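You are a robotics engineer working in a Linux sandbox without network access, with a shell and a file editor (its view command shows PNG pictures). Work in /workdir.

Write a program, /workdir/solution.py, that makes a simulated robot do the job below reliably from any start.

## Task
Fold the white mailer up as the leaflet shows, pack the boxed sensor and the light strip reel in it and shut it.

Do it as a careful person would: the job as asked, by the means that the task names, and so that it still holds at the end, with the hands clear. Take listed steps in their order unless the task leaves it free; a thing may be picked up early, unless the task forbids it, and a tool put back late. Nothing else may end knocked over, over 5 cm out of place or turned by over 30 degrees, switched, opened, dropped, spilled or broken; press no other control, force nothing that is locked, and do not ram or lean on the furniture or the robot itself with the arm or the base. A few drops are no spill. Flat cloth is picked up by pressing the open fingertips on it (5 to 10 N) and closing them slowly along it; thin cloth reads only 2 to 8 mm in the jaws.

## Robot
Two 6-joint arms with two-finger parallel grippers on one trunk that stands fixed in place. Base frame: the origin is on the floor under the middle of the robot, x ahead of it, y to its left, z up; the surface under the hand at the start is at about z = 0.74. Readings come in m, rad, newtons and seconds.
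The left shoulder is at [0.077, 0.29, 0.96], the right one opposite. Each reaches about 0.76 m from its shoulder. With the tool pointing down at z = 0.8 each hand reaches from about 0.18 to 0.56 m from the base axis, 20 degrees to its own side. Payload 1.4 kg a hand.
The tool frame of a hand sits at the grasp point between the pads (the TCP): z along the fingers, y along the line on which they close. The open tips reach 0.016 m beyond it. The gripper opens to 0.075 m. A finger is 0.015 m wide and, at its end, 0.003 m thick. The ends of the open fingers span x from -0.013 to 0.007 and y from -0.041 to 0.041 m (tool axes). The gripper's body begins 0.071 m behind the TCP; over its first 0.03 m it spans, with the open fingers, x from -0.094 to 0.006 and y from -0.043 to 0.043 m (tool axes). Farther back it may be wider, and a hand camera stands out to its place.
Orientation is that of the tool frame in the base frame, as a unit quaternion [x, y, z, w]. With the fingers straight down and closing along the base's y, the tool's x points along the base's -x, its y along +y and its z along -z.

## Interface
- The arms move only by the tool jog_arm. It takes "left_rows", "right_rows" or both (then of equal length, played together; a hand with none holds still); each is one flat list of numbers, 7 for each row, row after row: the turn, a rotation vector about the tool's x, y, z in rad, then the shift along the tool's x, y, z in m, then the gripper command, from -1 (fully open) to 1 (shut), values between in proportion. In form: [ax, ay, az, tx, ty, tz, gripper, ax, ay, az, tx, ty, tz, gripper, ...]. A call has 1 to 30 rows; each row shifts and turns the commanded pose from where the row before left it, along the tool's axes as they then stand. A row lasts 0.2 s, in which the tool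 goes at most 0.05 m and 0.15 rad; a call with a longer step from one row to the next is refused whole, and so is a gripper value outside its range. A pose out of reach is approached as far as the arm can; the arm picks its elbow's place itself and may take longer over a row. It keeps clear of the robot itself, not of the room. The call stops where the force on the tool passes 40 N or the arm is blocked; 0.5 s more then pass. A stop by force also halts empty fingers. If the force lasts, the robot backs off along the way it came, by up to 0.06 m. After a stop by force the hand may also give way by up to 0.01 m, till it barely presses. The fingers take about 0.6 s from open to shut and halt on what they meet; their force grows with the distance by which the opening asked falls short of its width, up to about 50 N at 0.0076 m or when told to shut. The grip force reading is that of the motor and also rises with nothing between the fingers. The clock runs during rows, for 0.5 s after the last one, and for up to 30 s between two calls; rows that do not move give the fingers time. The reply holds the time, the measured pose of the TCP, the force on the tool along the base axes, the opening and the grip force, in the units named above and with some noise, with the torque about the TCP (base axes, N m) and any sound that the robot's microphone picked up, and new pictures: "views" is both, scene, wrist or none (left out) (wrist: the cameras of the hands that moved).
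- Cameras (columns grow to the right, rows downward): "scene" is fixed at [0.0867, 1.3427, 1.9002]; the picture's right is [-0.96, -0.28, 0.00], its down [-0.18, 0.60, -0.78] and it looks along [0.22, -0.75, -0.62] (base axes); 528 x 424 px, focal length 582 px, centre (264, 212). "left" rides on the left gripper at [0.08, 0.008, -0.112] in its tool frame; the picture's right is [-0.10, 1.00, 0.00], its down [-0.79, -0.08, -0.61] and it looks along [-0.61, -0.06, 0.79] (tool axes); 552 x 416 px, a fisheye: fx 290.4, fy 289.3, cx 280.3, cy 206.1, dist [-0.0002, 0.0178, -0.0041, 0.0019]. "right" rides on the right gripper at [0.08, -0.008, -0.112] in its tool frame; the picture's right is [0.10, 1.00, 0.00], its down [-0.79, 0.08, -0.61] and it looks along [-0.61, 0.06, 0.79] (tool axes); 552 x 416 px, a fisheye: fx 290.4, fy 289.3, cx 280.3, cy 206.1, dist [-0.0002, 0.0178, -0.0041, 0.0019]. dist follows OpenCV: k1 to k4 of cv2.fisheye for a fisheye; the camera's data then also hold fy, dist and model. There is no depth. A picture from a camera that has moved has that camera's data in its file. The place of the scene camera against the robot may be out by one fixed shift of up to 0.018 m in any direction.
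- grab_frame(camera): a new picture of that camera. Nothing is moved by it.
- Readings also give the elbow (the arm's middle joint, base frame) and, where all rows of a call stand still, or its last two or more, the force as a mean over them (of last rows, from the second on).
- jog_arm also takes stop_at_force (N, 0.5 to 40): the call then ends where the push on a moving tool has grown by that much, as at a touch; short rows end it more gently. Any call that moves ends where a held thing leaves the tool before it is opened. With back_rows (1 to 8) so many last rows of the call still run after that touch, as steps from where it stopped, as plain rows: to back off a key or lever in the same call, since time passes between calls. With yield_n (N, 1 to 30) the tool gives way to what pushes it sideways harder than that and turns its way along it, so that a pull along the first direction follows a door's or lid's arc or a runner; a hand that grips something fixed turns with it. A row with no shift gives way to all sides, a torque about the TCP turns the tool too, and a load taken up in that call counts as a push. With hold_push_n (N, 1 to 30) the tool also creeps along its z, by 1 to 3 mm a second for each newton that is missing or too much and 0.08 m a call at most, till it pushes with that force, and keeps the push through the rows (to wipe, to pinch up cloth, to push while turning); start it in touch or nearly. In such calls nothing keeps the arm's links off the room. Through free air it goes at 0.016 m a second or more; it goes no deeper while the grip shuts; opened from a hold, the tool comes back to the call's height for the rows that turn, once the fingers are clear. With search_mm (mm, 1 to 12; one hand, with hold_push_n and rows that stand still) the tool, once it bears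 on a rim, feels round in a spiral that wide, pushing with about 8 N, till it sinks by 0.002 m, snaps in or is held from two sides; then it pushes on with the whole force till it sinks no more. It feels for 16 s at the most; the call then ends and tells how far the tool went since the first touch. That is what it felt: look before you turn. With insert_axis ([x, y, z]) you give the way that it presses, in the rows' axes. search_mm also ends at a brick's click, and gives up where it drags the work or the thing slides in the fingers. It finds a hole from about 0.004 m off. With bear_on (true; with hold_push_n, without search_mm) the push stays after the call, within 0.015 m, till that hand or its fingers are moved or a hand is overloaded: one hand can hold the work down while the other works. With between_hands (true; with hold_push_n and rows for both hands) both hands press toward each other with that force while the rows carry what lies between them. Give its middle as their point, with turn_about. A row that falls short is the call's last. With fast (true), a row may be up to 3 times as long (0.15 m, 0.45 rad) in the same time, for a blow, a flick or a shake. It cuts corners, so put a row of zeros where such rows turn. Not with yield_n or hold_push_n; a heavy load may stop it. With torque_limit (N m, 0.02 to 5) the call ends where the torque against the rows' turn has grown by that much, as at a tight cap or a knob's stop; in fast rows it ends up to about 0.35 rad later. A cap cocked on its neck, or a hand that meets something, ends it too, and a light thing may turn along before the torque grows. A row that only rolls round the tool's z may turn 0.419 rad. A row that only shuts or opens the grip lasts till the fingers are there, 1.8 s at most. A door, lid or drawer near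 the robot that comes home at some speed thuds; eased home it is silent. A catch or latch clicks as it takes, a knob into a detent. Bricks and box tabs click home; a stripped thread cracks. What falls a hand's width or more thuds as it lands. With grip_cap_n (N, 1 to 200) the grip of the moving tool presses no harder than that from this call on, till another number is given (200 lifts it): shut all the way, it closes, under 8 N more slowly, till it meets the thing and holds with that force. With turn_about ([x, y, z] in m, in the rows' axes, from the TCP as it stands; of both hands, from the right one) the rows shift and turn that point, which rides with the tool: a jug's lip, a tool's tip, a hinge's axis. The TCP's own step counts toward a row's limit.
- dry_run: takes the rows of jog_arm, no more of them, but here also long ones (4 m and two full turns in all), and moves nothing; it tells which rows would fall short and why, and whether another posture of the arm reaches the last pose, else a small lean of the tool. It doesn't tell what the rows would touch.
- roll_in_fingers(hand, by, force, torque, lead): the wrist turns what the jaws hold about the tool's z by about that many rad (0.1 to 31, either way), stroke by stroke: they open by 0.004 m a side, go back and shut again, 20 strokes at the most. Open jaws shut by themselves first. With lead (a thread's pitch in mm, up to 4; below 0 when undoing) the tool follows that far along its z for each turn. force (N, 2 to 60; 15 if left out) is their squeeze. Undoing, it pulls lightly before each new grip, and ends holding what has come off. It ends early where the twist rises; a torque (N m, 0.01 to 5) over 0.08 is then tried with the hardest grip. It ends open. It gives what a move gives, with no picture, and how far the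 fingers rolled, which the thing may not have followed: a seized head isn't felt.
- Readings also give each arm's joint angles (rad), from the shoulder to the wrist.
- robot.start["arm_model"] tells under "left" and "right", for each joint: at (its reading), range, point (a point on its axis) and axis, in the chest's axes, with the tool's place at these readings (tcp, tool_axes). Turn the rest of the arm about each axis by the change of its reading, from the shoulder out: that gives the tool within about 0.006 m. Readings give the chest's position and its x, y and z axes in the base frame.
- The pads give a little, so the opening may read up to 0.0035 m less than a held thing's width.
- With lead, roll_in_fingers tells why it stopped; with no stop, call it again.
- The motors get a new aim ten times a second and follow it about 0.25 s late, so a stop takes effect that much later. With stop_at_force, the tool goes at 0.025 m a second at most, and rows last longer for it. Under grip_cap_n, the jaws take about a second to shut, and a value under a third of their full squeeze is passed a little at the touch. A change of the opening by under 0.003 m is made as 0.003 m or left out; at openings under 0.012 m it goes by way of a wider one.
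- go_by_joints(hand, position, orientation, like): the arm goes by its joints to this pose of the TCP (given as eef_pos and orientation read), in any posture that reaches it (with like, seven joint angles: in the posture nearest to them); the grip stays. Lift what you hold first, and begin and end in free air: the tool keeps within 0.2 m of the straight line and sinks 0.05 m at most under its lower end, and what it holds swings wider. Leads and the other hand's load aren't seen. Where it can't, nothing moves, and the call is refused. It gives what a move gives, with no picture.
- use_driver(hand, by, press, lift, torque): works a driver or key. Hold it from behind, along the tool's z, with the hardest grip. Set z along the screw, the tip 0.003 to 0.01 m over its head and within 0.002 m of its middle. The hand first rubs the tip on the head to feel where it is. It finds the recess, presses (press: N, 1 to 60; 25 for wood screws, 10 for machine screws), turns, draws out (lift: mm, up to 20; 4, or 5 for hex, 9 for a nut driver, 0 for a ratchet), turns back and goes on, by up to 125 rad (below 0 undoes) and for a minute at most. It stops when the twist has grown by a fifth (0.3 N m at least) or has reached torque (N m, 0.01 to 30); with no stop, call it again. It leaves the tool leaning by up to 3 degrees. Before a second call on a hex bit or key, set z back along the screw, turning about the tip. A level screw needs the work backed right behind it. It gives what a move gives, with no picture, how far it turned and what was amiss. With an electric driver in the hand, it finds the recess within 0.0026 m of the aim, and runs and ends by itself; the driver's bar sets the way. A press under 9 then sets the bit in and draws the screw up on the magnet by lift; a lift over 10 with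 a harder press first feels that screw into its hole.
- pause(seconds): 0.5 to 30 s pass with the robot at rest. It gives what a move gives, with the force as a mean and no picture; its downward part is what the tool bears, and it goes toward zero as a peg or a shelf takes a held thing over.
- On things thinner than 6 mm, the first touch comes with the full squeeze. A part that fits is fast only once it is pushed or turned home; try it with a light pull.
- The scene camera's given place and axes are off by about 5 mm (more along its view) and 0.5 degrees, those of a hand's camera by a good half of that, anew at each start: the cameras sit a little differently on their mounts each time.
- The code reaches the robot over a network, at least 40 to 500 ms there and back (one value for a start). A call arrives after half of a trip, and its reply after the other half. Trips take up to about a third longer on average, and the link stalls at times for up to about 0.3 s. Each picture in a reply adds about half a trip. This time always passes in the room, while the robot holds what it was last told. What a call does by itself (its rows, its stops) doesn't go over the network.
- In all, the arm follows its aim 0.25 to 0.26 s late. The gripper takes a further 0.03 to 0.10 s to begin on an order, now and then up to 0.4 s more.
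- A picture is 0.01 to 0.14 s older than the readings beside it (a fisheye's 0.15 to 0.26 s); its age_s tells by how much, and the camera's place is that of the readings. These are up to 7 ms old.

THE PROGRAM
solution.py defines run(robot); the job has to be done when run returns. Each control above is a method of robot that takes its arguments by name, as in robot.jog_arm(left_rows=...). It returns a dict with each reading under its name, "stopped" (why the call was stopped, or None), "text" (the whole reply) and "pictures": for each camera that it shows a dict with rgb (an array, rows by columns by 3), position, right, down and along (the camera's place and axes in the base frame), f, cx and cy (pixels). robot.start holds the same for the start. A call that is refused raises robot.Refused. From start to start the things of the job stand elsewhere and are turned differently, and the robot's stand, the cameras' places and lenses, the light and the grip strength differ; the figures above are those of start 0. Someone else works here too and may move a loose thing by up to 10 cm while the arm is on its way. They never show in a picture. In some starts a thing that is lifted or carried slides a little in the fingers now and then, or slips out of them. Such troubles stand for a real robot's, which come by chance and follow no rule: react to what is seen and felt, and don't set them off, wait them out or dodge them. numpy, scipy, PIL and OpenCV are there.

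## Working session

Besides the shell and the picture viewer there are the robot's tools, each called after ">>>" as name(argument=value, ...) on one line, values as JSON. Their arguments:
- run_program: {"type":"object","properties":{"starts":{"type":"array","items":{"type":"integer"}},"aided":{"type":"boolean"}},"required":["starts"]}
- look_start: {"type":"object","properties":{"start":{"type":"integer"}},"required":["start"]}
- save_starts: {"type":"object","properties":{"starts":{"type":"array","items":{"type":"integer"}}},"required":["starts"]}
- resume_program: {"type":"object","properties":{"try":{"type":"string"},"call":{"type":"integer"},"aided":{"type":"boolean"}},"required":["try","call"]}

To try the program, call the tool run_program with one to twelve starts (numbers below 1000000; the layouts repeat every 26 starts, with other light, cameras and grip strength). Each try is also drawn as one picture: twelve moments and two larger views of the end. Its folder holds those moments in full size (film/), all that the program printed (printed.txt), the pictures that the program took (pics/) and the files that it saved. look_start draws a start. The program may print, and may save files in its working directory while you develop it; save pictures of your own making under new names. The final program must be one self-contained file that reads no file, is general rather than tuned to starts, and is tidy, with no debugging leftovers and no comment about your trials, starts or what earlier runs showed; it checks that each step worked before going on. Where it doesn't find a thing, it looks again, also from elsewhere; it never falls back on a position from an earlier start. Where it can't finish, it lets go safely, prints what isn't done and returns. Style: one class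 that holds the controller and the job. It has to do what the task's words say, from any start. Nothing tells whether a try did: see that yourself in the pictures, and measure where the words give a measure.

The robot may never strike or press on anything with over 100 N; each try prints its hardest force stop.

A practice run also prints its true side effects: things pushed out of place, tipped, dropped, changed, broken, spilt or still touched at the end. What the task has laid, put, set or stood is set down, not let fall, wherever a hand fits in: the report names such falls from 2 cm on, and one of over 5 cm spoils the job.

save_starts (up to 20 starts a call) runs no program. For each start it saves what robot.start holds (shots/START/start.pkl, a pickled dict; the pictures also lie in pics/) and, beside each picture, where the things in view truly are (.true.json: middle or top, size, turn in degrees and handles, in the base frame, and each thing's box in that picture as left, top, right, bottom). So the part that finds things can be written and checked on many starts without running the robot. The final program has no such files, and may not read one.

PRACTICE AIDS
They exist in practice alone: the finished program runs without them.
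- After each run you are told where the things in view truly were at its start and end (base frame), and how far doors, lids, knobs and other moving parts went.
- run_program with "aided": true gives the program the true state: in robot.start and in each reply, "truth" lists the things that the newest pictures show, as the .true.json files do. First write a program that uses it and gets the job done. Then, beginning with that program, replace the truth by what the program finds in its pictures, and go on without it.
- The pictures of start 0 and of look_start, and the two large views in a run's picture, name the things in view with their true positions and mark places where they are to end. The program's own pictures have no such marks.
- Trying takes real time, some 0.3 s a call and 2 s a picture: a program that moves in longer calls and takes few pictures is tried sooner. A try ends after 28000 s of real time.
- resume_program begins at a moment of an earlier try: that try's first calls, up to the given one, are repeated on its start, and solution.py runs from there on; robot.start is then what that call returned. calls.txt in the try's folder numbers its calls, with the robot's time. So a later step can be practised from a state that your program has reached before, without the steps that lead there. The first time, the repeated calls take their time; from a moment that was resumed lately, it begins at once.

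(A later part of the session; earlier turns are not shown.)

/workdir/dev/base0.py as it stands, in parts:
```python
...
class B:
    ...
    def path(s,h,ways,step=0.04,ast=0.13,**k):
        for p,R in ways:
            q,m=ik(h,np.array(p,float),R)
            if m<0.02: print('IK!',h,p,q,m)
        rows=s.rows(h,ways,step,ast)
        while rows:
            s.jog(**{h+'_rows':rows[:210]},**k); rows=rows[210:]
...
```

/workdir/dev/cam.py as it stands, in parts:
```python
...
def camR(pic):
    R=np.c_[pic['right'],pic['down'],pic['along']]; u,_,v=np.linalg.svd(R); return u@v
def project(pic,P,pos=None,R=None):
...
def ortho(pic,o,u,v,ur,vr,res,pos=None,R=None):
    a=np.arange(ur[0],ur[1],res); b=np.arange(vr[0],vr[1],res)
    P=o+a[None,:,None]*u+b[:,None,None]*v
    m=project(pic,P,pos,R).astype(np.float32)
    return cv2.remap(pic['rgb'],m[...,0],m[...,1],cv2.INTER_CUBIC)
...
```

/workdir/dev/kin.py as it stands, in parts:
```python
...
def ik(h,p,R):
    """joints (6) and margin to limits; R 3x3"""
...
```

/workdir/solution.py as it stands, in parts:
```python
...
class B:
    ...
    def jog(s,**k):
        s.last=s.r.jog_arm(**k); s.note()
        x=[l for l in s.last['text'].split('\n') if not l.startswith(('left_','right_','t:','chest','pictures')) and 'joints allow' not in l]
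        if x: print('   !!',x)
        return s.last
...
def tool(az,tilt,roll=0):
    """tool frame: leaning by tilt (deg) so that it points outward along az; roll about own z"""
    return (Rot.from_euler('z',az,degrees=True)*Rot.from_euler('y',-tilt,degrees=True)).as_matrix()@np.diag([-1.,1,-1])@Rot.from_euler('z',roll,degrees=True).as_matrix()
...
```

View /tmp/m.png

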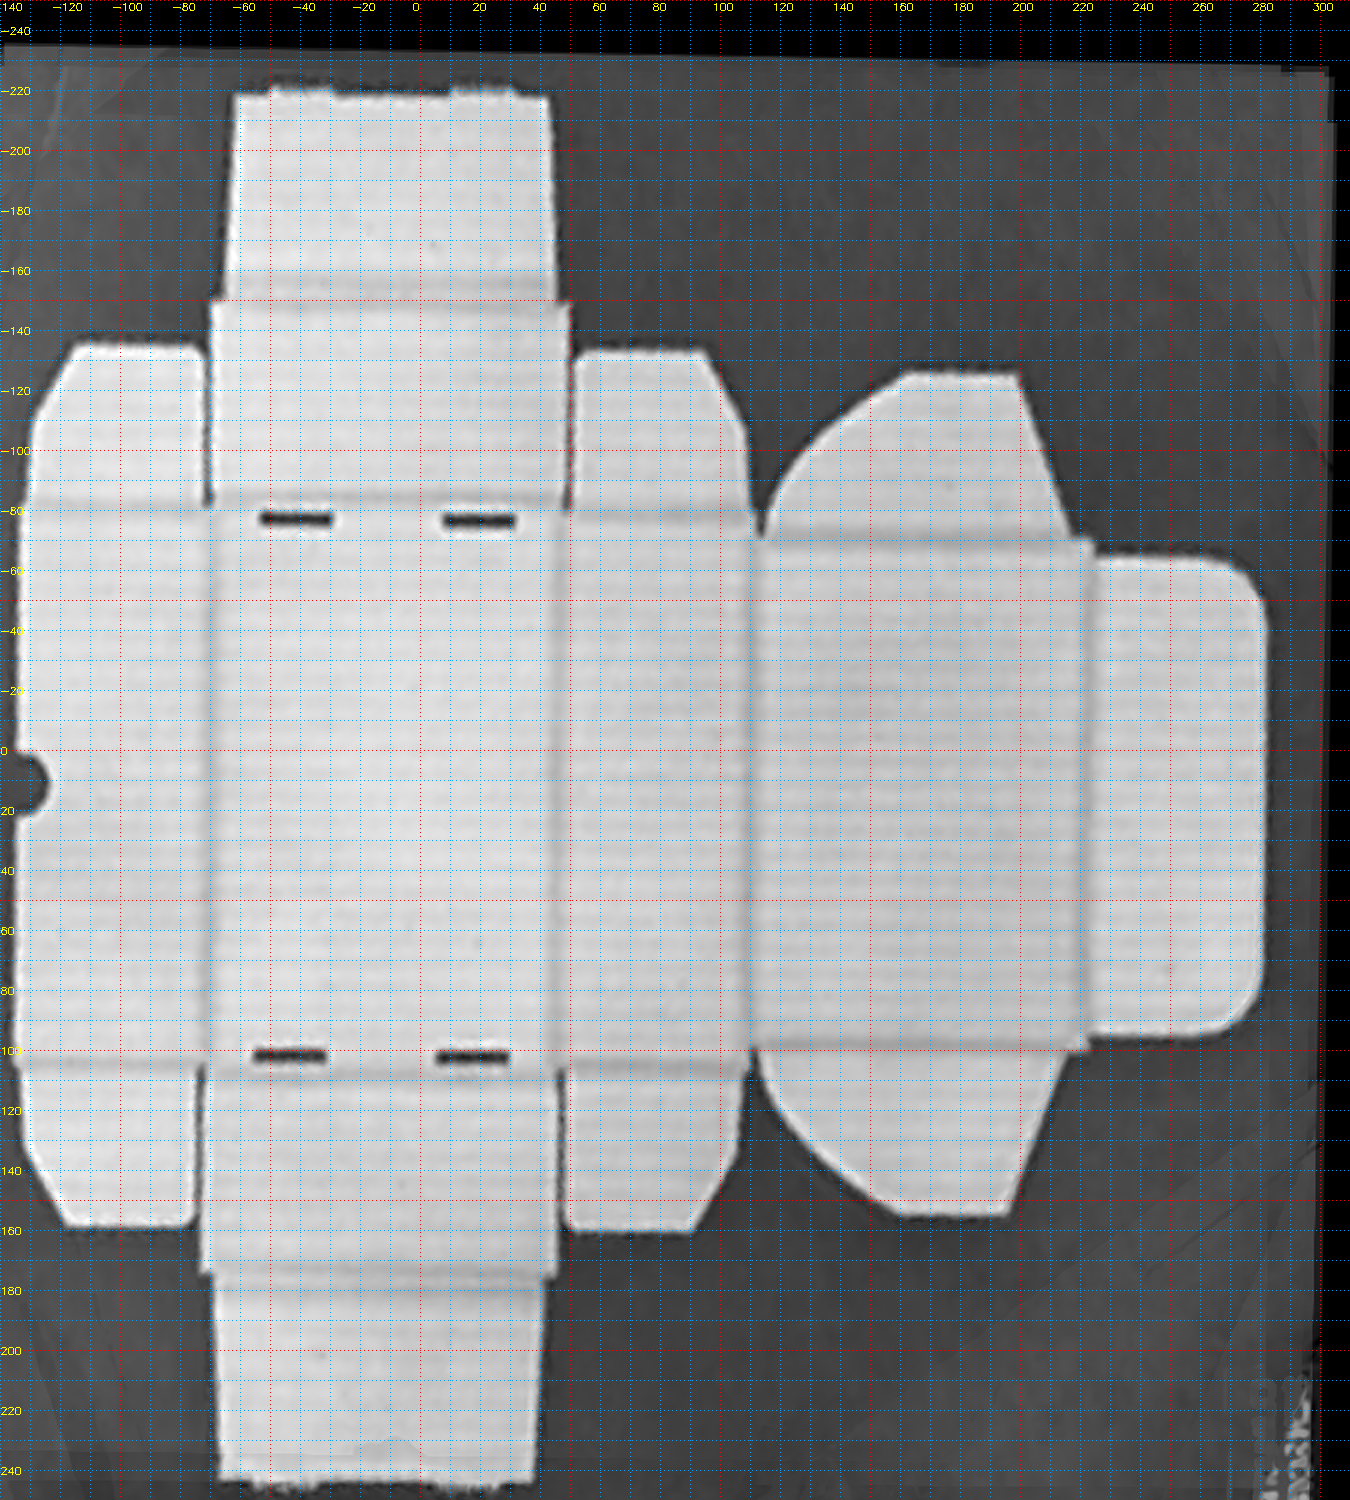

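```bash
cd /workdir; cat > dev/flat.py <<'E'
HALF=np.array([(-108.5,0),(-110,5.5),(-113.5,9),(-119,10.5),(-119,90),(-117.5,90.5),(-114.5,118),(-101,141.5),(-62,141.5),(-59.5,138),
 (-57.5,141),(-57.5,156.5),(-53.5,156.5),(-50.5,223.5),(-41,223.5),(-40,225.5),(-20,225.5),(-19,223.5),(19,223.5),(20,225.5),(40,225.5),(41,223.5),(50.5,223.5),(53.5,156.5),(57.5,156.5),(57.5,141),
 (59.5,138),(62,141.5),(101,141.5),(114.5,118),(117.5,90.5),(119.8,90),(120,82),(122,84),(127,100),(137,114),(150,126),(168,136),(205,136),(221,83),(229.5,83),(229.5,77.5),(268,77.5),(277,75),(284,68.5),(286.5,59.5),(286.5,0)])/1000
def flat_samples(H=None,step=0.004):
    H=HALF if H is None else H
    P=[];N=[];I=[]
    segs=[(H[i],H[i+1],i) for i in range(len(H)-1)]
    for sx in (-1,1):
        x0,x1,y0,y1=sx*0.030-0.0115,sx*0.030+0.0115,0.0843,0.0883
        q=np.array([(x0,y0),(x1,y0),(x1,y1),(x0,y1)])
        segs+=[(q[i],q[(i+1)%4],-1) for i in range(4)]
    for a,b,i in segs:
        L=np.linalg.norm(b-a)
        if L<0.0035: continue
        n=max(1,int(L/step)); d=(b-a)/L
        for k in range(n):
            f=(k+0.5)/n; p=a+(b-a)*f
            for sy in (1,-1):
                P.append([p[0],p[1]*sy,0]); N.append([-d[1],d[0]*sy,0]); I.append((i,f,sy))
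    return np.array(P),np.array(N),I
def sample(img,uv):
    return cv2.remap(img,uv[...,0].astype(np.float32),uv[...,1].astype(np.float32),cv2.INTER_LINEAR,borderMode=cv2.BORDER_REPLICATE)
def fit_flat(pic,c,M,pos=None,R=None,H=None,ranges=(25,18,12,8,5,3,3),full=False):
    """camera pose against a flat blank with known frame"""
    P,N,I=flat_samples(H); P=P@M.T+c; N=N@M.T
    pos=np.array(pic['position'] if pos is None else pos,float); R=camR(pic) if R is None else R
    img=cv2.GaussianBlur(pic['rgb'][...,0].astype(np.float32),(0,0),0.7); hh,ww=img.shape
    white=np.percentile(img,95); pos0,R0=pos.copy(),R.copy()
    for rg in ranges:
        facing=((pos-P)*N).sum(1)>0
        Q=P+np.where(facing,-0.0015,0.0015)[:,None]*M[:,2]
        T=np.cross(M[:,2],N)
        uv=project(pic,Q,pos,R); t=project(pic,Q+T*1e-3,pos,R)-uv; n=np.c_[t[:,1],-t[:,0]]; n/=np.linalg.norm(n,axis=1)[:,None]
        n*=np.sign(((project(pic,Q+N*1e-3,pos,R)-uv)*n).sum(1))[:,None]
        s=np.arange(-rg-2,rg+2.1,0.5); pr=sample(img,uv[:,None]+s[None,:,None]*n[:,None])
        g=pr[:,:-4]-pr[:,4:]; s2=s[2:-2]; k=np.clip(g.argmax(1),1,len(s2)-2); r=np.arange(len(k))
        den=g[r,k-1]-2*g[r,k]+g[r,k+1]; off=s2[k]+0.5*np.clip(0.5*(g[r,k-1]-g[r,k+1])/np.minimum(den,-1e-6),-1,1)
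        ok=(uv[:,0]>4)&(uv[:,0]<ww-5)&(uv[:,1]>4)&(uv[:,1]<hh-5)&(g[r,k]>0.15*white)&(abs(off)<rg)
        tgt=uv+off[:,None]*n
        for it in range(4):
            uv=project(pic,Q,pos,R); e=((tgt-uv)*n).sum(1)
            J=np.zeros((len(Q),6))
            for j in range(3):
                d=np.eye(3)[j]*1e-4
                J[:,j]=((project(pic,Q,pos+d,R)-uv)*n).sum(1)/1e-4
                J[:,3+j]=((project(pic,Q,pos,Rot.from_rotvec(d).as_matrix()@R)-uv)*n).sum(1)/1e-4
            w=ok/(1+(e/max(0.5,rg/4))**2)
            pri=np.diag([1/0.01**2]*3+[1/0.05**2]*3)*(1+rg*rg/4)
            x0=np.r_[pos0-pos,Rot.from_matrix(R0@R.T).as_rotvec()]
            x=np.linalg.solve(J.T@(J*w[:,None])+pri,J.T@(w*e)+pri@x0)
            pos=pos+x[:3]; R=Rot.from_rotvec(x[3:]).as_matrix()@R
    e=((tgt-project(pic,Q,pos,R))*n).sum(1)
    if full: return pos,R,dict(e=e,ok=ok,J=J,n=n,Q=Q,N=N,I=I,facing=facing,tgt=tgt)
    return pos,R,(int((ok&(abs(e)<1)).sum()),float(np.median(abs(e[ok]))) if ok.any() else 9)
E
cat > dev/t1.py <<'E'
import sys; sys.path.insert(0,'dev')
exec(open('dev/kin.py').read()); exec(open('dev/cam.py').read()); exec(open('dev/flat.py').read())
import pickle
S=pickle.load(open('runs/006_start11/shots.pkl','rb'))
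T=S[0]['truth']; c=np.array(T['white mailer']['centre']); c[2]=0.7415
d=np.array(T['left inner wall']['centre'])-T['right inner wall']['centre']; a=np.arctan2(d[1],d[0])-np.pi/2; print(np.degrees(a))
M=Rot.from_rotvec([0,0,a]).as_matrix()
ims=[];O=[]
for s in S[:8]:
    pic=s['pic']; pos,R,q=fit_flat(pic,c,M)
    p=np.array(s['read']['left_eef_pos']); Rt=Rot.from_quat(s['read']['left_orientation']).as_matrix()
    dR=R@camR(pic).T; tcp=pos+dR@(p-pic['position'])
    print(q,'cam',(pos-pic['position'])*1000,'rot',np.degrees(Rot.from_matrix(dR).as_rotvec()),'tcp',(tcp-p)*1000,(pic['position']-p)@Rt)
    O.append(ortho(pic,c+[0,0,0.0015],M[:,0],M[:,1],(-0.13,0.30),(-0.24,0.24),0.0004,pos,R))
    im=pic['rgb'].copy()
    for u in project(pic,flat_samples()[0]@M.T+c,pos,R): cv2.circle(im,(int(round(u[0])),int(round(u[1]))),0,(255,0,0))
    ims.append(im)
cv2.imwrite('/tmp/m.png',np.vstack([np.hstack(ims[:3]),np.hstack(ims[3:6]),np.hstack(ims[5:8])])[:,:,::-1])
E
python3 dev/t1.py
```

```text
15.539912369633603
(290, 0.2285880278998485) cam [-1.8755  0.825   0.2331] rot [ 2.2337 -2.852  -2.77  ] tcp [0.0947 0.3963 2.2632] [ 0.0801  0.0072 -0.1112]
(278, 0.2669212044498407) cam [-5.2594  3.1495 -2.825 ] rot [ 2.2738 -2.5113 -3.0544] tcp [-1.6785  1.529   1.1732] [ 0.0799  0.0072 -0.1107]
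(194, 0.25587990177114445) cam [-3.4826  2.8966 -0.7356] rot [ 2.1421 -1.9297 -3.5728] tcp [-0.0463  2.0781  1.7667] [ 0.0798  0.0072 -0.1111]
(246, 0.2549830312881975) cam [-0.8764  1.8311  1.0284] rot [ 2.4995 -2.7139 -2.5695] tcp [-0.1179  0.8794  2.7715] [ 0.0799  0.0072 -0.1106]
(163, 0.2823909939920992) cam [-0.9397  2.6689  1.7711] rot [ 2.8622 -2.6912 -2.2281] tcp [-0.8296  1.4936  3.3322] [ 0.0797  0.0073 -0.1108]
(173, 0.25790377002403514) cam [-0.208   0.2652 -1.7342] rot [ 2.0609 -3.6911 -2.1945] tcp [ 0.2019 -0.2209 -0.5317] [ 0.0795  0.0074 -0.1107]
(270, 0.17746353103275636) cam [-0.93    1.4789 -2.8999] rot [ 1.325  -2.7794 -3.8393] tcp [ 2.1617 -0.6528 -0.2897] [ 0.0795  0.0073 -0.1112]
(178, 0.3276962329367143) cam [-4.2461  3.1989 -0.6832] rot [ 2.2938 -1.8615 -3.3608] tcp [-1.3336  1.7435  2.1107] [ 0.0799  0.0073 -0.1112]
```

View /tmp/m.png

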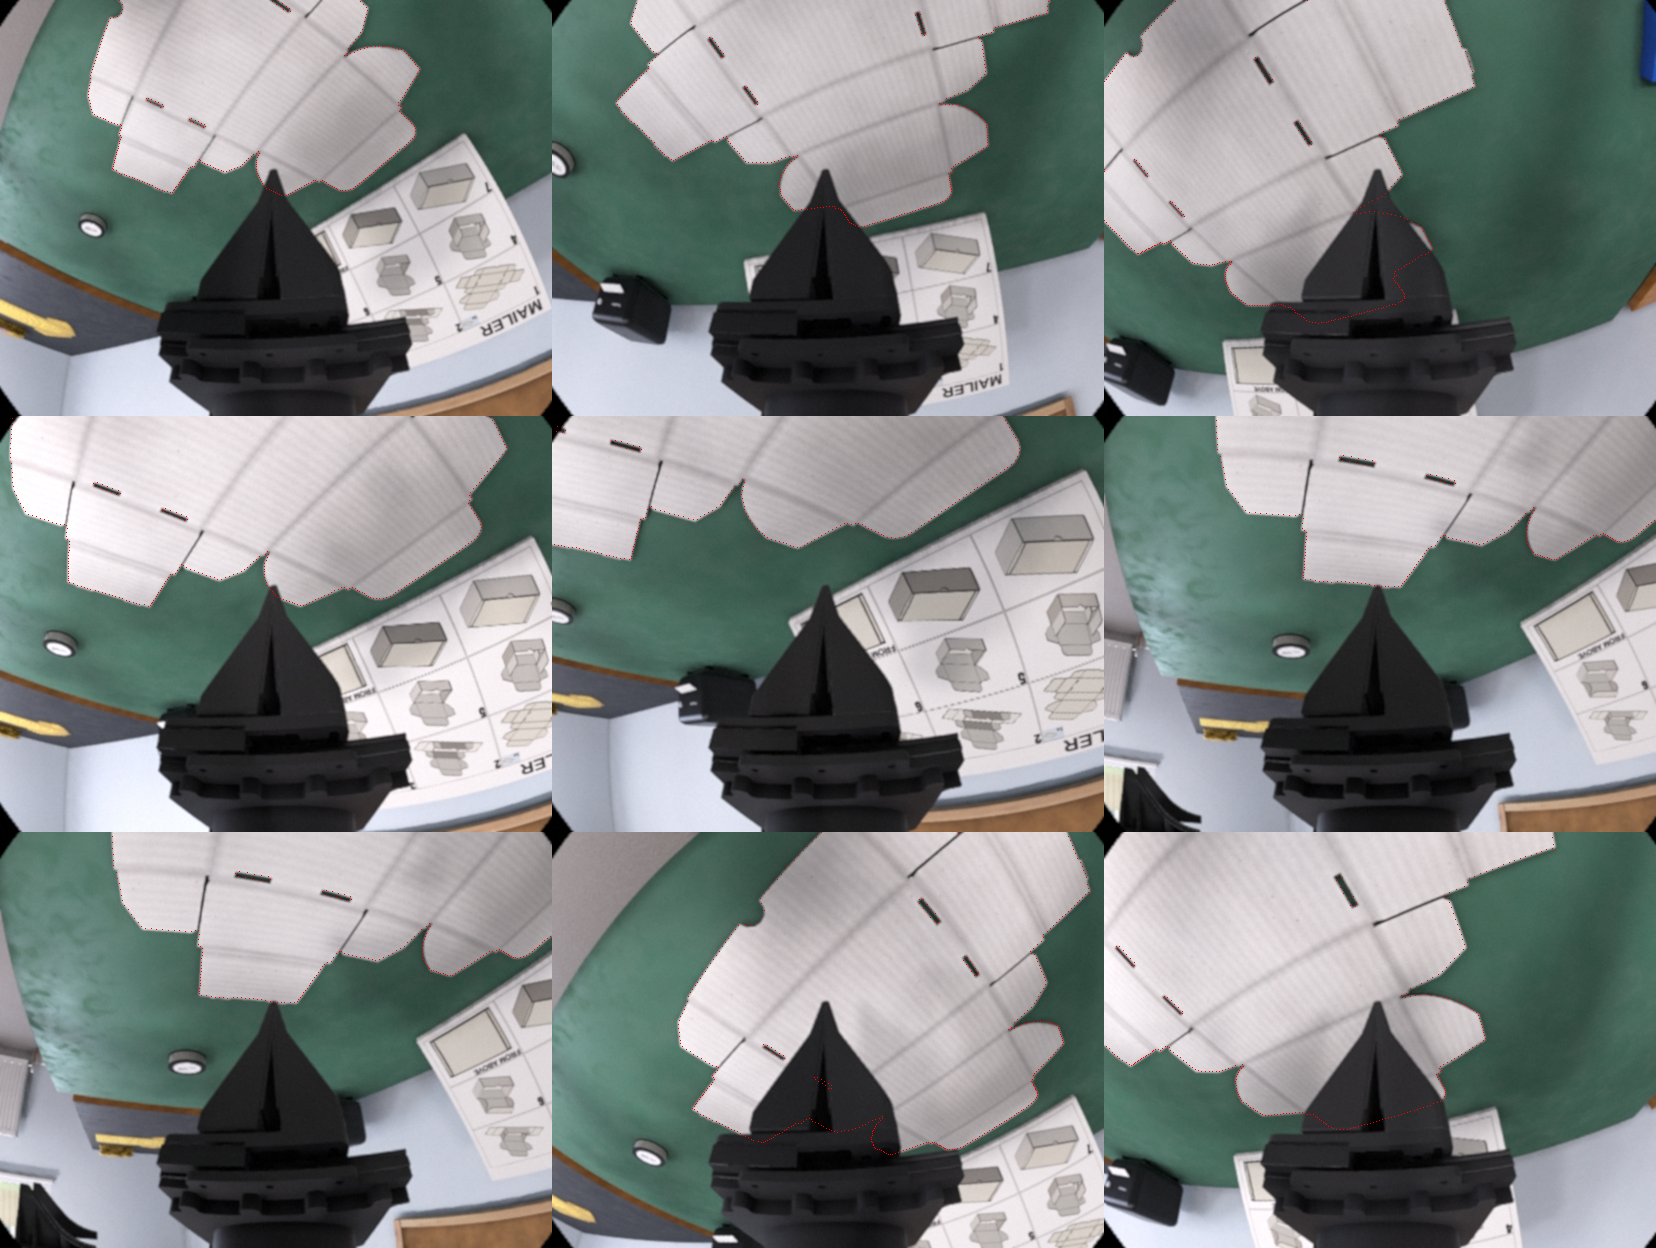

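```bash
cd /workdir; cat > dev/base1.py <<'E'
import pickle, time, os, glob
HANDS=('left','right')
TIP=np.array([0.001,0,0.016])
def rv(R): return Rot.from_matrix(R).as_rotvec()
def rm(v): return Rot.from_rotvec(v).as_matrix()
class B:
    def __init__(s, robot):
        s.r=robot; s.last=robot.start; s.g={'left':-1,'right':-1}; s.shots=[]; s.log=[]; s.n=0
        s.cmd={h:s.pose(h) for h in HANDS}; s.truth={}; s.bias={h:(np.zeros(3),np.eye(3)) for h in HANDS}
        if s.last['t']>0:
            f='/workdir/ck/%.2f_%.4f.pkl'%(s.last['t'],s.last['left_eef_pos'][0])
            s.__dict__.update(pickle.load(open(f,'rb')))
        s.note(s.last)
    def ck(s,name=''):
        s.last=s.r.pause(seconds=0.5); s.n+=1
        os.makedirs('/workdir/ck',exist_ok=True)
        pickle.dump({k:v for k,v in s.__dict__.items() if k not in('r','last','shots','log')},open('/workdir/ck/%.2f_%.4f.pkl'%(s.last['t'],s.last['left_eef_pos'][0]),'wb'))
        print('CK',name,s.n,s.last['t'])
    def note(s,r):
        s.fresh=[]
        for t in r.get('truth',[]) or []:
            n=t['name'].replace('white mailer ',''); s.truth[n]=t; s.fresh.append(n)
    def pose(s,h):
        return np.array(s.last[h+'_eef_pos']), Rot.from_quat(s.last[h+'_orientation']).as_matrix()
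    def est(s,h):
        p,R=s.pose(h); dp,dR=s.bias[h]; return p+dp,R@dR
    def tip(s,h):
        p,R=s.est(h); return (p+R@TIP-s.c)@s.M*1000
    def rows(s,h,ways,step=0.04,ast=0.13):
        p,R=s.cmd[h]; R=Rot.from_matrix(R); out=[]
        for p1,R1 in ways:
            p1=np.array(p1,float); R1=Rot.from_matrix(R1); p0,R0=p,R
            n=int(max(1,np.ceil(np.linalg.norm(p1-p0)/step),np.ceil((R0.inv()*R1).magnitude()/ast)))
            sl=Slerp([0,1],Rot.concatenate([R0,R1]))
            for i in range(1,n+1):
                q=p0+(p1-p0)*i/n; Q=sl(i/n)
                out+=list((R.inv()*Q).as_rotvec())+list(R.inv().apply(q-p))+[s.g[h]]; p,R=q,Q
        s.cmd[h]=(p,R.as_matrix())
        return [float(x) for x in out]
    def jog(s,**k):
        s.last=s.r.jog_arm(**k); s.n+=1
        s.log.append(({k:v for k,v in s.last.items() if k not in('pictures','truth')},dict(s.cmd)))
        x=[l for l in s.last['text'].split('\n') if not l.startswith(('left_','right_','t:','chest','pictures')) and 'joints allow' not in l]
        if x: print('   !!',x)
        return s.last
    def path(s,h,ways,step=0.04,ast=0.13,hold=0,**k):
        for p,R in ways:
            q,m=ik(h,np.array(p,float),R)
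            if m<0.02: print('IK!',h,p,q,m)
        rows=s.rows(h,ways,step,ast)+[0,0,0,0,0,0,s.g[h]]*hold
        while rows:
            s.jog(**{h+'_rows':rows[:210]},**k); rows=rows[210:]
    def go(s,h,p,R=None,**k):
        s.path(h,[(p,s.cmd[h][1] if R is None else R)],**k)
    def read_of(s,h,tip,R):
        """tip (mm, mailer frame) and R (mailer frame) -> pose to be read"""
        R=s.M@R; p=s.c+s.M@np.array(tip,float)/1000-R@TIP; dp,dR=s.bias[h]
        return p-dp,R@dR.T
    def to(s,h,tips,R=None,say=True,**k):
        if np.ndim(tips)==1: tips=[tips]
        if R is None: R=s.Rw[h]
        Rs=R if np.ndim(R)==3 else [R]*len(tips)
        s.Rw=dict(getattr(s,'Rw',{})); s.Rw[h]=Rs[-1]
        s.path(h,[s.read_of(h,t,Q) for t,Q in zip(tips,Rs)],**k)
        if say: s.say(h,tips[-1])
    def say(s,h,t=None):
        print(h[0],np.round(t,1) if t is not None else '','tip',np.round(s.tip(h),1),'F',np.round(np.array(s.last[h+'_force'])@s.M,1),'gap %.1f'%(s.last[h+'_finger_gap']*1000))
    def snap(s,cam,tag=''):
        r=s.r.grab_frame(camera=cam); s.note(r); s.n+=1
        s.shots.append(dict(tag=tag,cam=cam,pic=r['pictures'][cam],read={k:v for k,v in s.last.items() if k not in('pictures',)},truth=dict(s.truth),fresh=s.fresh,cmd=dict(s.cmd),bias=dict(s.bias),c=getattr(s,'c',None),M=getattr(s,'M',None)))
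        return r['pictures'][cam]
    def angles(s,tag='',cams=('scene',)):
        fr=set()
        for c in cams: s.snap(c,tag); fr|=set(s.fresh)
        m=s.truth['white mailer']
        print('   ',tag,{''.join(w[0] for w in n.split())+n[-1]:round(s.truth[n]['now']) for n in sorted(fr) if abs(s.truth[n].get('now',0))>0.7},np.round((np.array(m['centre'])-s.c)@s.M*1000),m['yaw'],m['tilt'])
    def look(s,h):
        s.last=s.r.pause(seconds=0.5); s.n+=1
        pic=s.snap(h,'look'); p,R=s.pose(h); pe,Re=s.est(h); D=Re@R.T
        pos,Rc,q=fit_flat(pic,s.c+[0,0,0.0015],s.M,pe+D@(pic['position']-p),D@camR(pic))
        D=Rc@camR(pic).T; tcp=pos+D@(p-pic['position'])
        s.bias[h]=(tcp-p,R.T@D@R); print('look',h,q,np.round((tcp-p)*1000,1),np.round(np.degrees(rv(s.bias[h][1])),1))
    def save(s): pickle.dump(s.shots,open('shots.pkl','wb')); pickle.dump(s.log,open('log.pkl','wb'))
    def mframe(s):
        m=s.truth['white mailer']; a=np.radians(m['yaw']+90)
        s.c=np.array(m['centre']); s.c[2]=0.74; s.M=rm([0,0,a])
def tool(az,tilt,roll=0):
    """tool frame: leaning by tilt (deg) so that it points outward along az; roll about own z"""
    return (Rot.from_euler('z',az,degrees=True)*Rot.from_euler('y',-tilt,degrees=True)).as_matrix()@np.diag([-1.,1,-1])@Rot.from_euler('z',roll,degrees=True).as_matrix()
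def run(robot):
    b=B(robot)
    try: exp(b)
    finally: b.save()
E
cat > dev/mk.sh <<'E'
#!/bin/bash
# mk.sh < experiment
cd /workdir; cat dev/kin.py dev/cam.py dev/flat.py dev/base1.py - > solution.py
E
chmod +x dev/mk.sh; dev/mk.sh <<'E'
def exp(b):
    b.mframe(); b.g={'left':1,'right':1}
    b.go('left',[0.3,0.25,0.95])
    b.to('right',[20,-65,60],tool(60,25)); b.look('right')
    b.to('right',[20,-65,15]); b.look('right')
    for z in (5,0,-5,-10): b.to('right',[20,-65,z],hold=3)
    b.to('left',[-130,50,80],tool(-25,15)); b.look('left')
    b.to('left',[-130,50,15]); b.look('left')
    for z in (5,0,-3): b.to('left',[-130,50,z],hold=3)
    b.ck()
    for x in (-124,-120,-116,-112): b.to('left',[x,50,-3],hold=3)
    b.angles('push',('scene','left'))
    for z in (2,7,12,20):
        b.to('left',[-112,50,z],step=0.002,hold=2); b.angles('z%d'%z)
    b.snap('left')
E
```

```text
(no output)
```

>>> run_program(starts=[11], aided=true)

```text
start 11: the program ran to its end; ended at 35 s after 36 calls; force stops 0; side effects: kit mailer is still touched; picture: runs/007_start11/film.png
truly, at the start (base frame, m): white mailer middle [0.413, 0.002, 0.741], turned -74.0 degrees; boxed sensor middle [0.352, 0.436, 0.749], turned -175.0 degrees; white mailer inside top [0.417, 0.003, 0.743], turned -74.0 degrees; light strip reel middle [0.461, -0.386, 0.748], turned -156.0 degrees; white mailer right front ear middle [0.36, -0.132, 0.741], turned to -0.0 degrees (shut 90.0, open 0.0); white mailer right outer wall middle [0.447, -0.118, 0.741], turned to -0.0 degrees (shut 90.0, open 0.0); white mailer right wall top middle [0.456, -0.152, 0.741], turned to 0.0 degrees (shut 90.0, open 0.0); white mailer right inner wall middle [0.465, -0.185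, 0.741], turned to 0.0 degrees (shut 90.0, open 0.0); white mailer left inner wall middle [0.361, 0.189, 0.741], turned to 0.0 degrees (shut 90.0, open 0.0); white mailer left wall top middle [0.37, 0.156, 0.741], turned to 0.0 degrees (shut 90.0, open 0.0); white mailer front wall middle [0.329, -0.021, 0.741], turned to 0.0 degrees (shut 90.0, open 0.0); white mailer left outer wall middle [0.379, 0.123, 0.741], turned to -0.0 degrees (shut 90.0, open 0.0); white mailer left front ear middle [0.299, 0.09, 0.741], turned to -0.0 degrees (shut 90.0, open 0.0); white mailer left back ear middle [0.466, 0.136, 0.741], turned to 0.0 degrees (shut 90.0, open 0.0); white mailer right back ear middle [0.527, -0.085, 0.741], turned to 0.0 degrees (shut 90.0, open 0.0); white mailer back wall middle [0.498, 0.026, 0.741], turned to -0.0 degrees (shut 90.0, open 0.0)
truly, at the end (base frame, m): white mailer middle [0.413, 0.002, 0.741], turned -74.0 degrees; boxed sensor middle [0.352, 0.436, 0.749], turned -175.0 degrees; white mailer inside top [0.417, 0.003, 0.743], turned -74.0 degrees; light strip reel middle [0.461, -0.386, 0.748], turned -156.0 degrees; white mailer right outer wall middle [0.447, -0.118, 0.741], turned to 0.0 degrees (shut 90.0, open 0.0); white mailer front wall middle [0.329, -0.021, 0.742], turned to -0.0 degrees (shut 90.0, open 0.0); white mailer right back ear middle [0.527, -0.085, 0.741], turned to 0.0 degrees (shut 90.0, open 0.0); white mailer left front ear middle [0.299, 0.09, 0.742], turned to -0.0 degrees (shut 90.0, open 0.0); white mailer right wall top middle [0.456, -0.152, 0.741], turned to -0.0 degrees (shut 90.0, open 0.0); white mailer back wall middle [0.498, 0.026, 0.741], turned to 0.0 degrees (shut 90.0, open 0.0); white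 mailer right front ear middle [0.36, -0.132, 0.741], turned to 0.0 degrees (shut 90.0, open 0.0); white mailer right inner wall middle [0.465, -0.185, 0.741], turned to -0.0 degrees (shut 90.0, open 0.0); white mailer left outer wall middle [0.379, 0.123, 0.741], turned to -0.0 degrees (shut 90.0, open 0.0); white mailer right lid wing middle [0.61, -0.052, 0.741], turned to 0.0 degrees (shut 90.0, open 0.0); white mailer left wall top middle [0.37, 0.156, 0.741], turned to 0.0 degrees (shut 90.0, open 0.0); white mailer lid middle [0.581, 0.049, 0.741], turned to -0.0 degrees (shut 90.0, open 0.0)
truly, parts that move: white mailer right front ear turns from 90 (shut) to 0 (open) degrees: -0 at the start, -0 to -0 on the way, 0 at the end; white mailer right outer wall turns from 90 (shut) to 0 (open) degrees: -0 at the start, -0 to -0 on the way, 0 at the end; white mailer right wall top turns from 90 (shut) to 0 (open) degrees: 0 at the start, 0 to 0 on the way, -0 at the end; white mailer right inner wall turns from 90 (shut) to 0 (open) degrees: 0 at the start, 0 to 0 on the way, -0 at the end; white mailer left inner wall turns from 90 (shut) to 0 (open) degrees: 0 at the start, 0 to 0 on the way, 0 at the end; white mailer left wall top turns from 90 (shut) to 0 (open) degrees: 0 at the start, 0 to 0 on the way, 0 at the end; white mailer front wall turns from 90 (shut) to 0 (open) degrees: 0 at the start, 0 to 0 on the way, -0 at the end; white mailer left outer wall turns from 90 (shut) to 0 (open) degrees: -0 at the start, -0 to -0 on the way, -0 at the end
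r [ 20 -65  60] tip [ 12.  -71.8  64.9] F [-1.5 -1.  -0.1] gap 0.0
look right (266, 0.29855898670777953) [-0.3  5.5 -4.2] [ 1.7 -0.9 -1.6]
r [ 20 -65  15] tip [ 13.  -65.3  19.8] F [-1.5 -0.6  0.5] gap 0.0
look right (244, 0.2849220986525892) [-1.3  8.  -3.9] [ 1.6 -0.7 -1.8]
r [ 20 -65   5] tip [ 18.3 -63.7  11.5] F [-1.5  0.2  0.6] gap 0.0
r [ 20 -65   0] tip [ 20.  -64.    7.7] F [-1.8 -0.5  0.5] gap 0.0
r [ 20 -65  -5] tip [ 21.2 -63.9   3.3] F [-0.1  0.1  0.3] gap 0.0
r [ 20 -65 -10] tip [ 23.6 -63.1  -0.2] F [0.5 0.5 0.5] gap 0.0
l [-130   50   80] tip [-136.5   62.6   83.4] F [-0.2  1.2  0. ] gap 0.0
look left (304, 0.23083214754440057) [ 0.5 -0.9  1.8] [-1.6 -2.6  3.1]
   !! ["left hand out of reach, approached as far as the arm can: row 2 (row 2: the arm would meet the robot's body; short by 0.006 m and 0.0 rad)"]
l [-130   50   15] tip [-130.6   55.3   28.6] F [-0.8 -0.3  0.5] gap 0.0
look left (283, 0.25605522875493725) [-0.2 -0.8  2.1] [-1.6 -2.8  3.3]
   !! ["left hand out of reach, approached as far as the arm can: row 1 (row 1: the arm would meet the robot's body; short by 0.011 m and 0.0 rad)"]
l [-130   50    5] tip [-129.5   48.4   28.8] F [-0.5 -0.9  0.5] gap 0.0
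   !! ["left hand out of reach, approached as far as the arm can: row 1 (row 1: the arm would meet the robot's body; short by 0.005 m and 0.0 rad)"]
l [-130   50    0] tip [-129.4   47.8   28.7] F [0.2 0.9 0.8] gap 0.0
   !! ["left hand out of reach, approached as far as the arm can: row 1 (row 1: the arm would meet the robot's body; short by 0.003 m and 0.0 rad)"]
l [-130   50   -3] tip [-129.    47.4   28.9] F [0.9 0.3 0.4] gap 0.0
CK  21 22.1
l [-124   50   -3] tip [-124.2   49.5   28.5] F [-0.7  1.   0.9] gap 0.0
l [-120   50   -3] tip [-121.4   51.3   27. ] F [-0.4  1.3  0.8] gap 0.0
l [-116   50   -3] tip [-118.8   53.8   25.4] F [-2.1  1.1  0.3] gap 0.0
l [-112   50   -3] tip [-114.6   55.4   24.2] F [-1.   1.9  0.6] gap 0.0
    push {} [0. 0. 1.] -74.0 0
l [-112   50    2] tip [-113.4   53.3   25.6] F [-0.3  1.3 -0.2] gap 0.0
    z2 {} [0. 0. 1.] -74.0 0
l [-112   50    7] tip [-114.1   54.6   26.9] F [-0.5  0.8  0. ] gap 0.0
    z7 {} [0. 0. 1.] -74.0 0
l [-112   50   12] tip [-115.1   57.1   28.4] F [-0.5  0.5 -1.8] gap 0.0
    z12 {} [0. 0. 1.] -74.0 0
l [-112   50   20] tip [-115.5   57.9   33.2] F [ 0.1  0.4 -0.7] gap 0.0
    z20 {} [0. 0. 1.] -74.0 0
```

```bash
cd /workdir; dev/mk.sh <<'E'
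def dry(b,h,p,R):
    c=dict(b.cmd); p0,R0=b.pose(h); b.cmd[h]=(p0,R0)
    rows=b.rows(h,[(np.array(q,float),R) for q in p],step=1,ast=3); b.cmd=c
    r=b.r.dry_run(**{h+'_rows':rows}); return r['text']
def exp(b):
    b.mframe(); b.g={'left':1,'right':1}
    b.go('right',[0.3,-0.45,0.95])
    b.go('left',[0.35,0.1,0.9],tool(0,0))
    for z in (0.76,0.80,0.74,0.72,0.70):
        print(z,dry(b,'left',[[0.35,0.1,z]]+[[0.35-0.005*i,0.1,z] for i in range(1,30)],tool(0,0))[:330])
    for z in (0.76,):
        print(z,dry(b,'left',[[0.35,0.1,z]]+[[0.35-0.005*i,0.1,z] for i in range(1,30)],tool(-100,0))[:330])
    print('top',dry(b,'left',[[0.24,0.1,0.9]]+[[0.24,0.1,0.9-0.005*i] for i in range(1,30)],tool(0,0))[:330])
    b.go('right',[0.38,-0.05,0.85],tool(90,0))
    b.go('left',[0.38,0.2,0.85],tool(-90,0))
    print(b.pose('right')[0],b.pose('left')[0])
    print('hands',dry(b,'left',[[0.38,0.2-0.005*i,0.85] for i in range(1,30)],tool(-90,0))[:330])
    b.go('right',[0.38,-0.05,0.85],tool(0,0))
    b.go('left',[0.38,0.2,0.85],tool(0,0))
    print(b.pose('right')[0],b.pose('left')[0])
    print('hands',dry(b,'left',[[0.38,0.2-0.006*i,0.85] for i in range(1,30)],tool(0,0))[:330])
    b.go('right',[0.3,-0.35,0.95])
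    rng=np.random.default_rng(1); p={'left':np.array([0.38,0.15,0.85]),'right':np.array([0.38,-0.3,0.85])}
    for i in range(60):
        rows={}
        for h in HANDS:
            k=[0.03,0.01,0.004][i//20]
            rows[h+'_rows']=b.rows(h,[(p[h]+rng.uniform(-1,1,3)*k,rm(rng.uniform(-1,1,3)*k*4)@tool(-20 if h=='left' else 0,15))],1,3) if i else None
        if i==0:
            for h in HANDS: b.go(h,p[h],tool(-20 if h=='left' else 0,15))
            continue
        for h in HANDS:
            r=np.array(rows[h+'_rows']); 
        # three equal rows
        out={}
        for h in HANDS:
            b.cmd[h]=b.log[-1][1][h] if True else None
            k=[0.03,0.01,0.004][i//20]
            p0,R0=b.cmd[h]; p1=p[h]+rng.uniform(-1,1,3)*k; R1=rm(rng.uniform(-1,1,3)*k*3)@tool(-20 if h=='left' else 0,15)
            out[h+'_rows']=b.rows(h,[(p0+(p1-p0)*f,rm(rv(R1@R0.T)*f)@R0) for f in (1/3,2/3,1)],1,3)
        b.jog(**out)
        if i%4==0: b.jog(left_rows=[0,0,0,0,0,0,1]*2,right_rows=[0,0,0,0,0,0,1]*2)
E
```

```text
(no output)
```

>>> run_program(starts=[11], aided=true)

```text
start 11: the program ran to its end; ended at 107 s after 91 calls; force stops 0; side effects: none; picture: runs/008_start11/film.png
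truly, at the start (base frame, m): white mailer middle [0.413, 0.002, 0.741], turned -74.0 degrees; boxed sensor middle [0.352, 0.436, 0.749], turned -175.0 degrees; white mailer inside top [0.417, 0.003, 0.743], turned -74.0 degrees; light strip reel middle [0.461, -0.386, 0.748], turned -156.0 degrees; white mailer right front ear middle [0.36, -0.132, 0.741], turned to -0.0 degrees (shut 90.0, open 0.0); white mailer right outer wall middle [0.447, -0.118, 0.741], turned to -0.0 degrees (shut 90.0, open 0.0); white mailer right wall top middle [0.456, -0.152, 0.741], turned to 0.0 degrees (shut 90.0, open 0.0); white mailer right inner wall middle [0.465, -0.185, 0.741], turned to 0.0 degrees (shut 90.0, open 0.0); white mailer left inner wall middle [0.361, 0.189, 0.741], turned to 0.0 degrees (shut 90.0, open 0.0); white mailer left wall top middle [0.37, 0.156, 0.741], turned to 0.0 degrees (shut 90.0, open 0.0); white mailer front wall middle [0.329, -0.021, 0.741], turned to 0.0 degrees (shut 90.0, open 0.0); white mailer left outer wall middle [0.379, 0.123, 0.741], turned to -0.0 degrees (shut 90.0, open 0.0); white mailer left front ear middle [0.299, 0.09, 0.741], turned to -0.0 degrees (shut 90.0, open 0.0); white mailer left back ear middle [0.466, 0.136, 0.741], turned to 0.0 degrees (shut 90.0, open 0.0); white mailer right back ear middle [0.527, -0.085, 0.741], turned to 0.0 degrees (shut 90.0, open 0.0); white mailer back wall middle [0.498, 0.026, 0.741], turned to -0.0 degrees (shut 90.0, open 0.0)
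truly, at the end (base frame, m): white mailer middle [0.413, 0.002, 0.741], turned -74.0 degrees; boxed sensor middle [0.352, 0.436, 0.749], turned -175.0 degrees; white mailer inside top [0.417, 0.003, 0.743], turned -74.0 degrees; light strip reel middle [0.461, -0.386, 0.748], turned -156.0 degrees; white mailer left wall top middle [0.37, 0.156, 0.741], turned to 0.0 degrees (shut 90.0, open 0.0); white mailer left outer wall middle [0.379, 0.123, 0.741], turned to -0.0 degrees (shut 90.0, open 0.0); white mailer left inner wall middle [0.361, 0.189, 0.741], turned to 0.0 degrees (shut 90.0, open 0.0); white mailer left back ear middle [0.466, 0.136, 0.741], turned to 0.0 degrees (shut 90.0, open 0.0); white mailer left front ear middle [0.299, 0.09, 0.741], turned to -0.0 degrees (shut 90.0, open 0.0); white mailer back wall middle [0.498, 0.026, 0.741], turned to -0.0 degrees (shut 90.0, open 0.0); white mailer left lid wing middle [0.553, 0.15, 0.741], turned to 0.0 degrees (shut 90.0, open 0.0); white mailer front wall middle [0.329, -0.021, 0.741], turned to 0.0 degrees (shut 90.0, open 0.0); white mailer right inner wall middle [0.465, -0.185, 0.741], turned to 0.0 degrees (shut 90.0, open 0.0); white mailer right front ear middle [0.36, -0.132, 0.741], turned to -0.0 degrees (shut 90.0, open 0.0); white mailer right wall top middle [0.456, -0.152, 0.741], turned to 0.0 degrees (shut 90.0, open 0.0); white mailer lid middle [0.581, 0.049, 0.741], turned to -0.0 degrees (shut 90.0, open 0.0)
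truly, parts that move: white mailer right front ear turns from 90 (shut) to 0 (open) degrees: -0 at the start, -0 to -0 on the way, -0 at the end; white mailer right outer wall turns from 90 (shut) to 0 (open) degrees: -0 at the start, -0 to -0 on the way, -0 at the end; white mailer right wall top turns from 90 (shut) to 0 (open) degrees: 0 at the start, 0 to 0 on the way, 0 at the end; white mailer right inner wall turns from 90 (shut) to 0 (open) degrees: 0 at the start, 0 to 0 on the way, 0 at the end; white mailer left inner wall turns from 90 (shut) to 0 (open) degrees: 0 at the start, 0 to 0 on the way, 0 at the end; white mailer left wall top turns from 90 (shut) to 0 (open) degrees: 0 at the start, 0 to 0 on the way, 0 at the end; white mailer front wall turns from 90 (shut) to 0 (open) degrees: 0 at the start, 0 to 0 on the way, 0 at the end; white mailer left outer wall turns from 90 (shut) to 0 (open) degrees: -0 at the start, -0 to -0 on the way, -0 at the end
0.76 every row is in reach
0.8 every row is in reach
0.74 left hand would fall short: row 20, 21, 22, 23, 24, 25, 26, 27, 28, 29, 30 (row 20: the arm would meet the robot's body; short by 0.006 m and 0.0 rad; no clear posture reaches the last pose from here; it does with the tool turned by [0.0, 0.262, 0.0] rad about the base axes)
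0.72 left hand would fall short: row 20, 21, 22, 23, 24, 25, 26, 27, 28, 29, 30 (row 20: the arm would meet the robot's body; short by 0.006 m and 0.0 rad; no clear posture reaches the last pose from here; it does with the tool turned by [-0.017, 0.524, 0.0] rad about the base axes)
0.7 left hand would fall short: row 20, 21, 22, 23, 24, 25, 26, 27, 28, 29, 30 (row 20: the arm would meet the robot's body; short by 0.005 m and 0.0 rad; no clear posture reaches the last pose from here; it does with the tool turned by [-0.017, 0.524, 0.0] rad about the base axes)
0.76 left hand would fall short: row 29, 30 (row 29: the arm would meet the robot's body; short by 0.004 m and 0.0 rad; no clear posture reaches the last pose from here; it does with the tool turned by [0.035, 0.262, 0.0] rad about the base axes)
top left hand would fall short: row 30 (row 30: the arm would meet the robot's body; short by 0.004 m and 0.0 rad; no clear posture reaches the last pose from here; it does with the tool turned by [-0.192, 0.175, 0.0] rad about the base axes)
   !! ['right hand out of reach, approached as far as the arm can: row 13 (row 13: the arm would meet the other arm; short by 0.035 m and 0.122 rad)']
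[ 0.3718 -0.08    0.8607] [0.3747 0.2006 0.8463]
hands left hand would fall short: row 10, 11, 12, 13, 14, 15, 16, 17, 18, 19, 20, 21, 22, 23, 24, 25, 26, 27, 28, 29 (row 10: the arm would meet the other arm; short by 0.004 m and 0.0 rad; no clear posture reaches the last pose from here; it does with the tool turned by [-0.384, -0.349, 0.0] rad about the base axes)
[ 0.3693 -0.0818  0.8559] [0.3786 0.2003 0.8524]
hands left hand would fall short: row 26, 27, 28, 29 (row 26: the arm would meet the other arm; short by 0.004 m and 0.0 rad; no clear posture reaches the last pose from here; it does with the tool turned by [-0.262, -0.017, 0.0] rad about the base axes)
```

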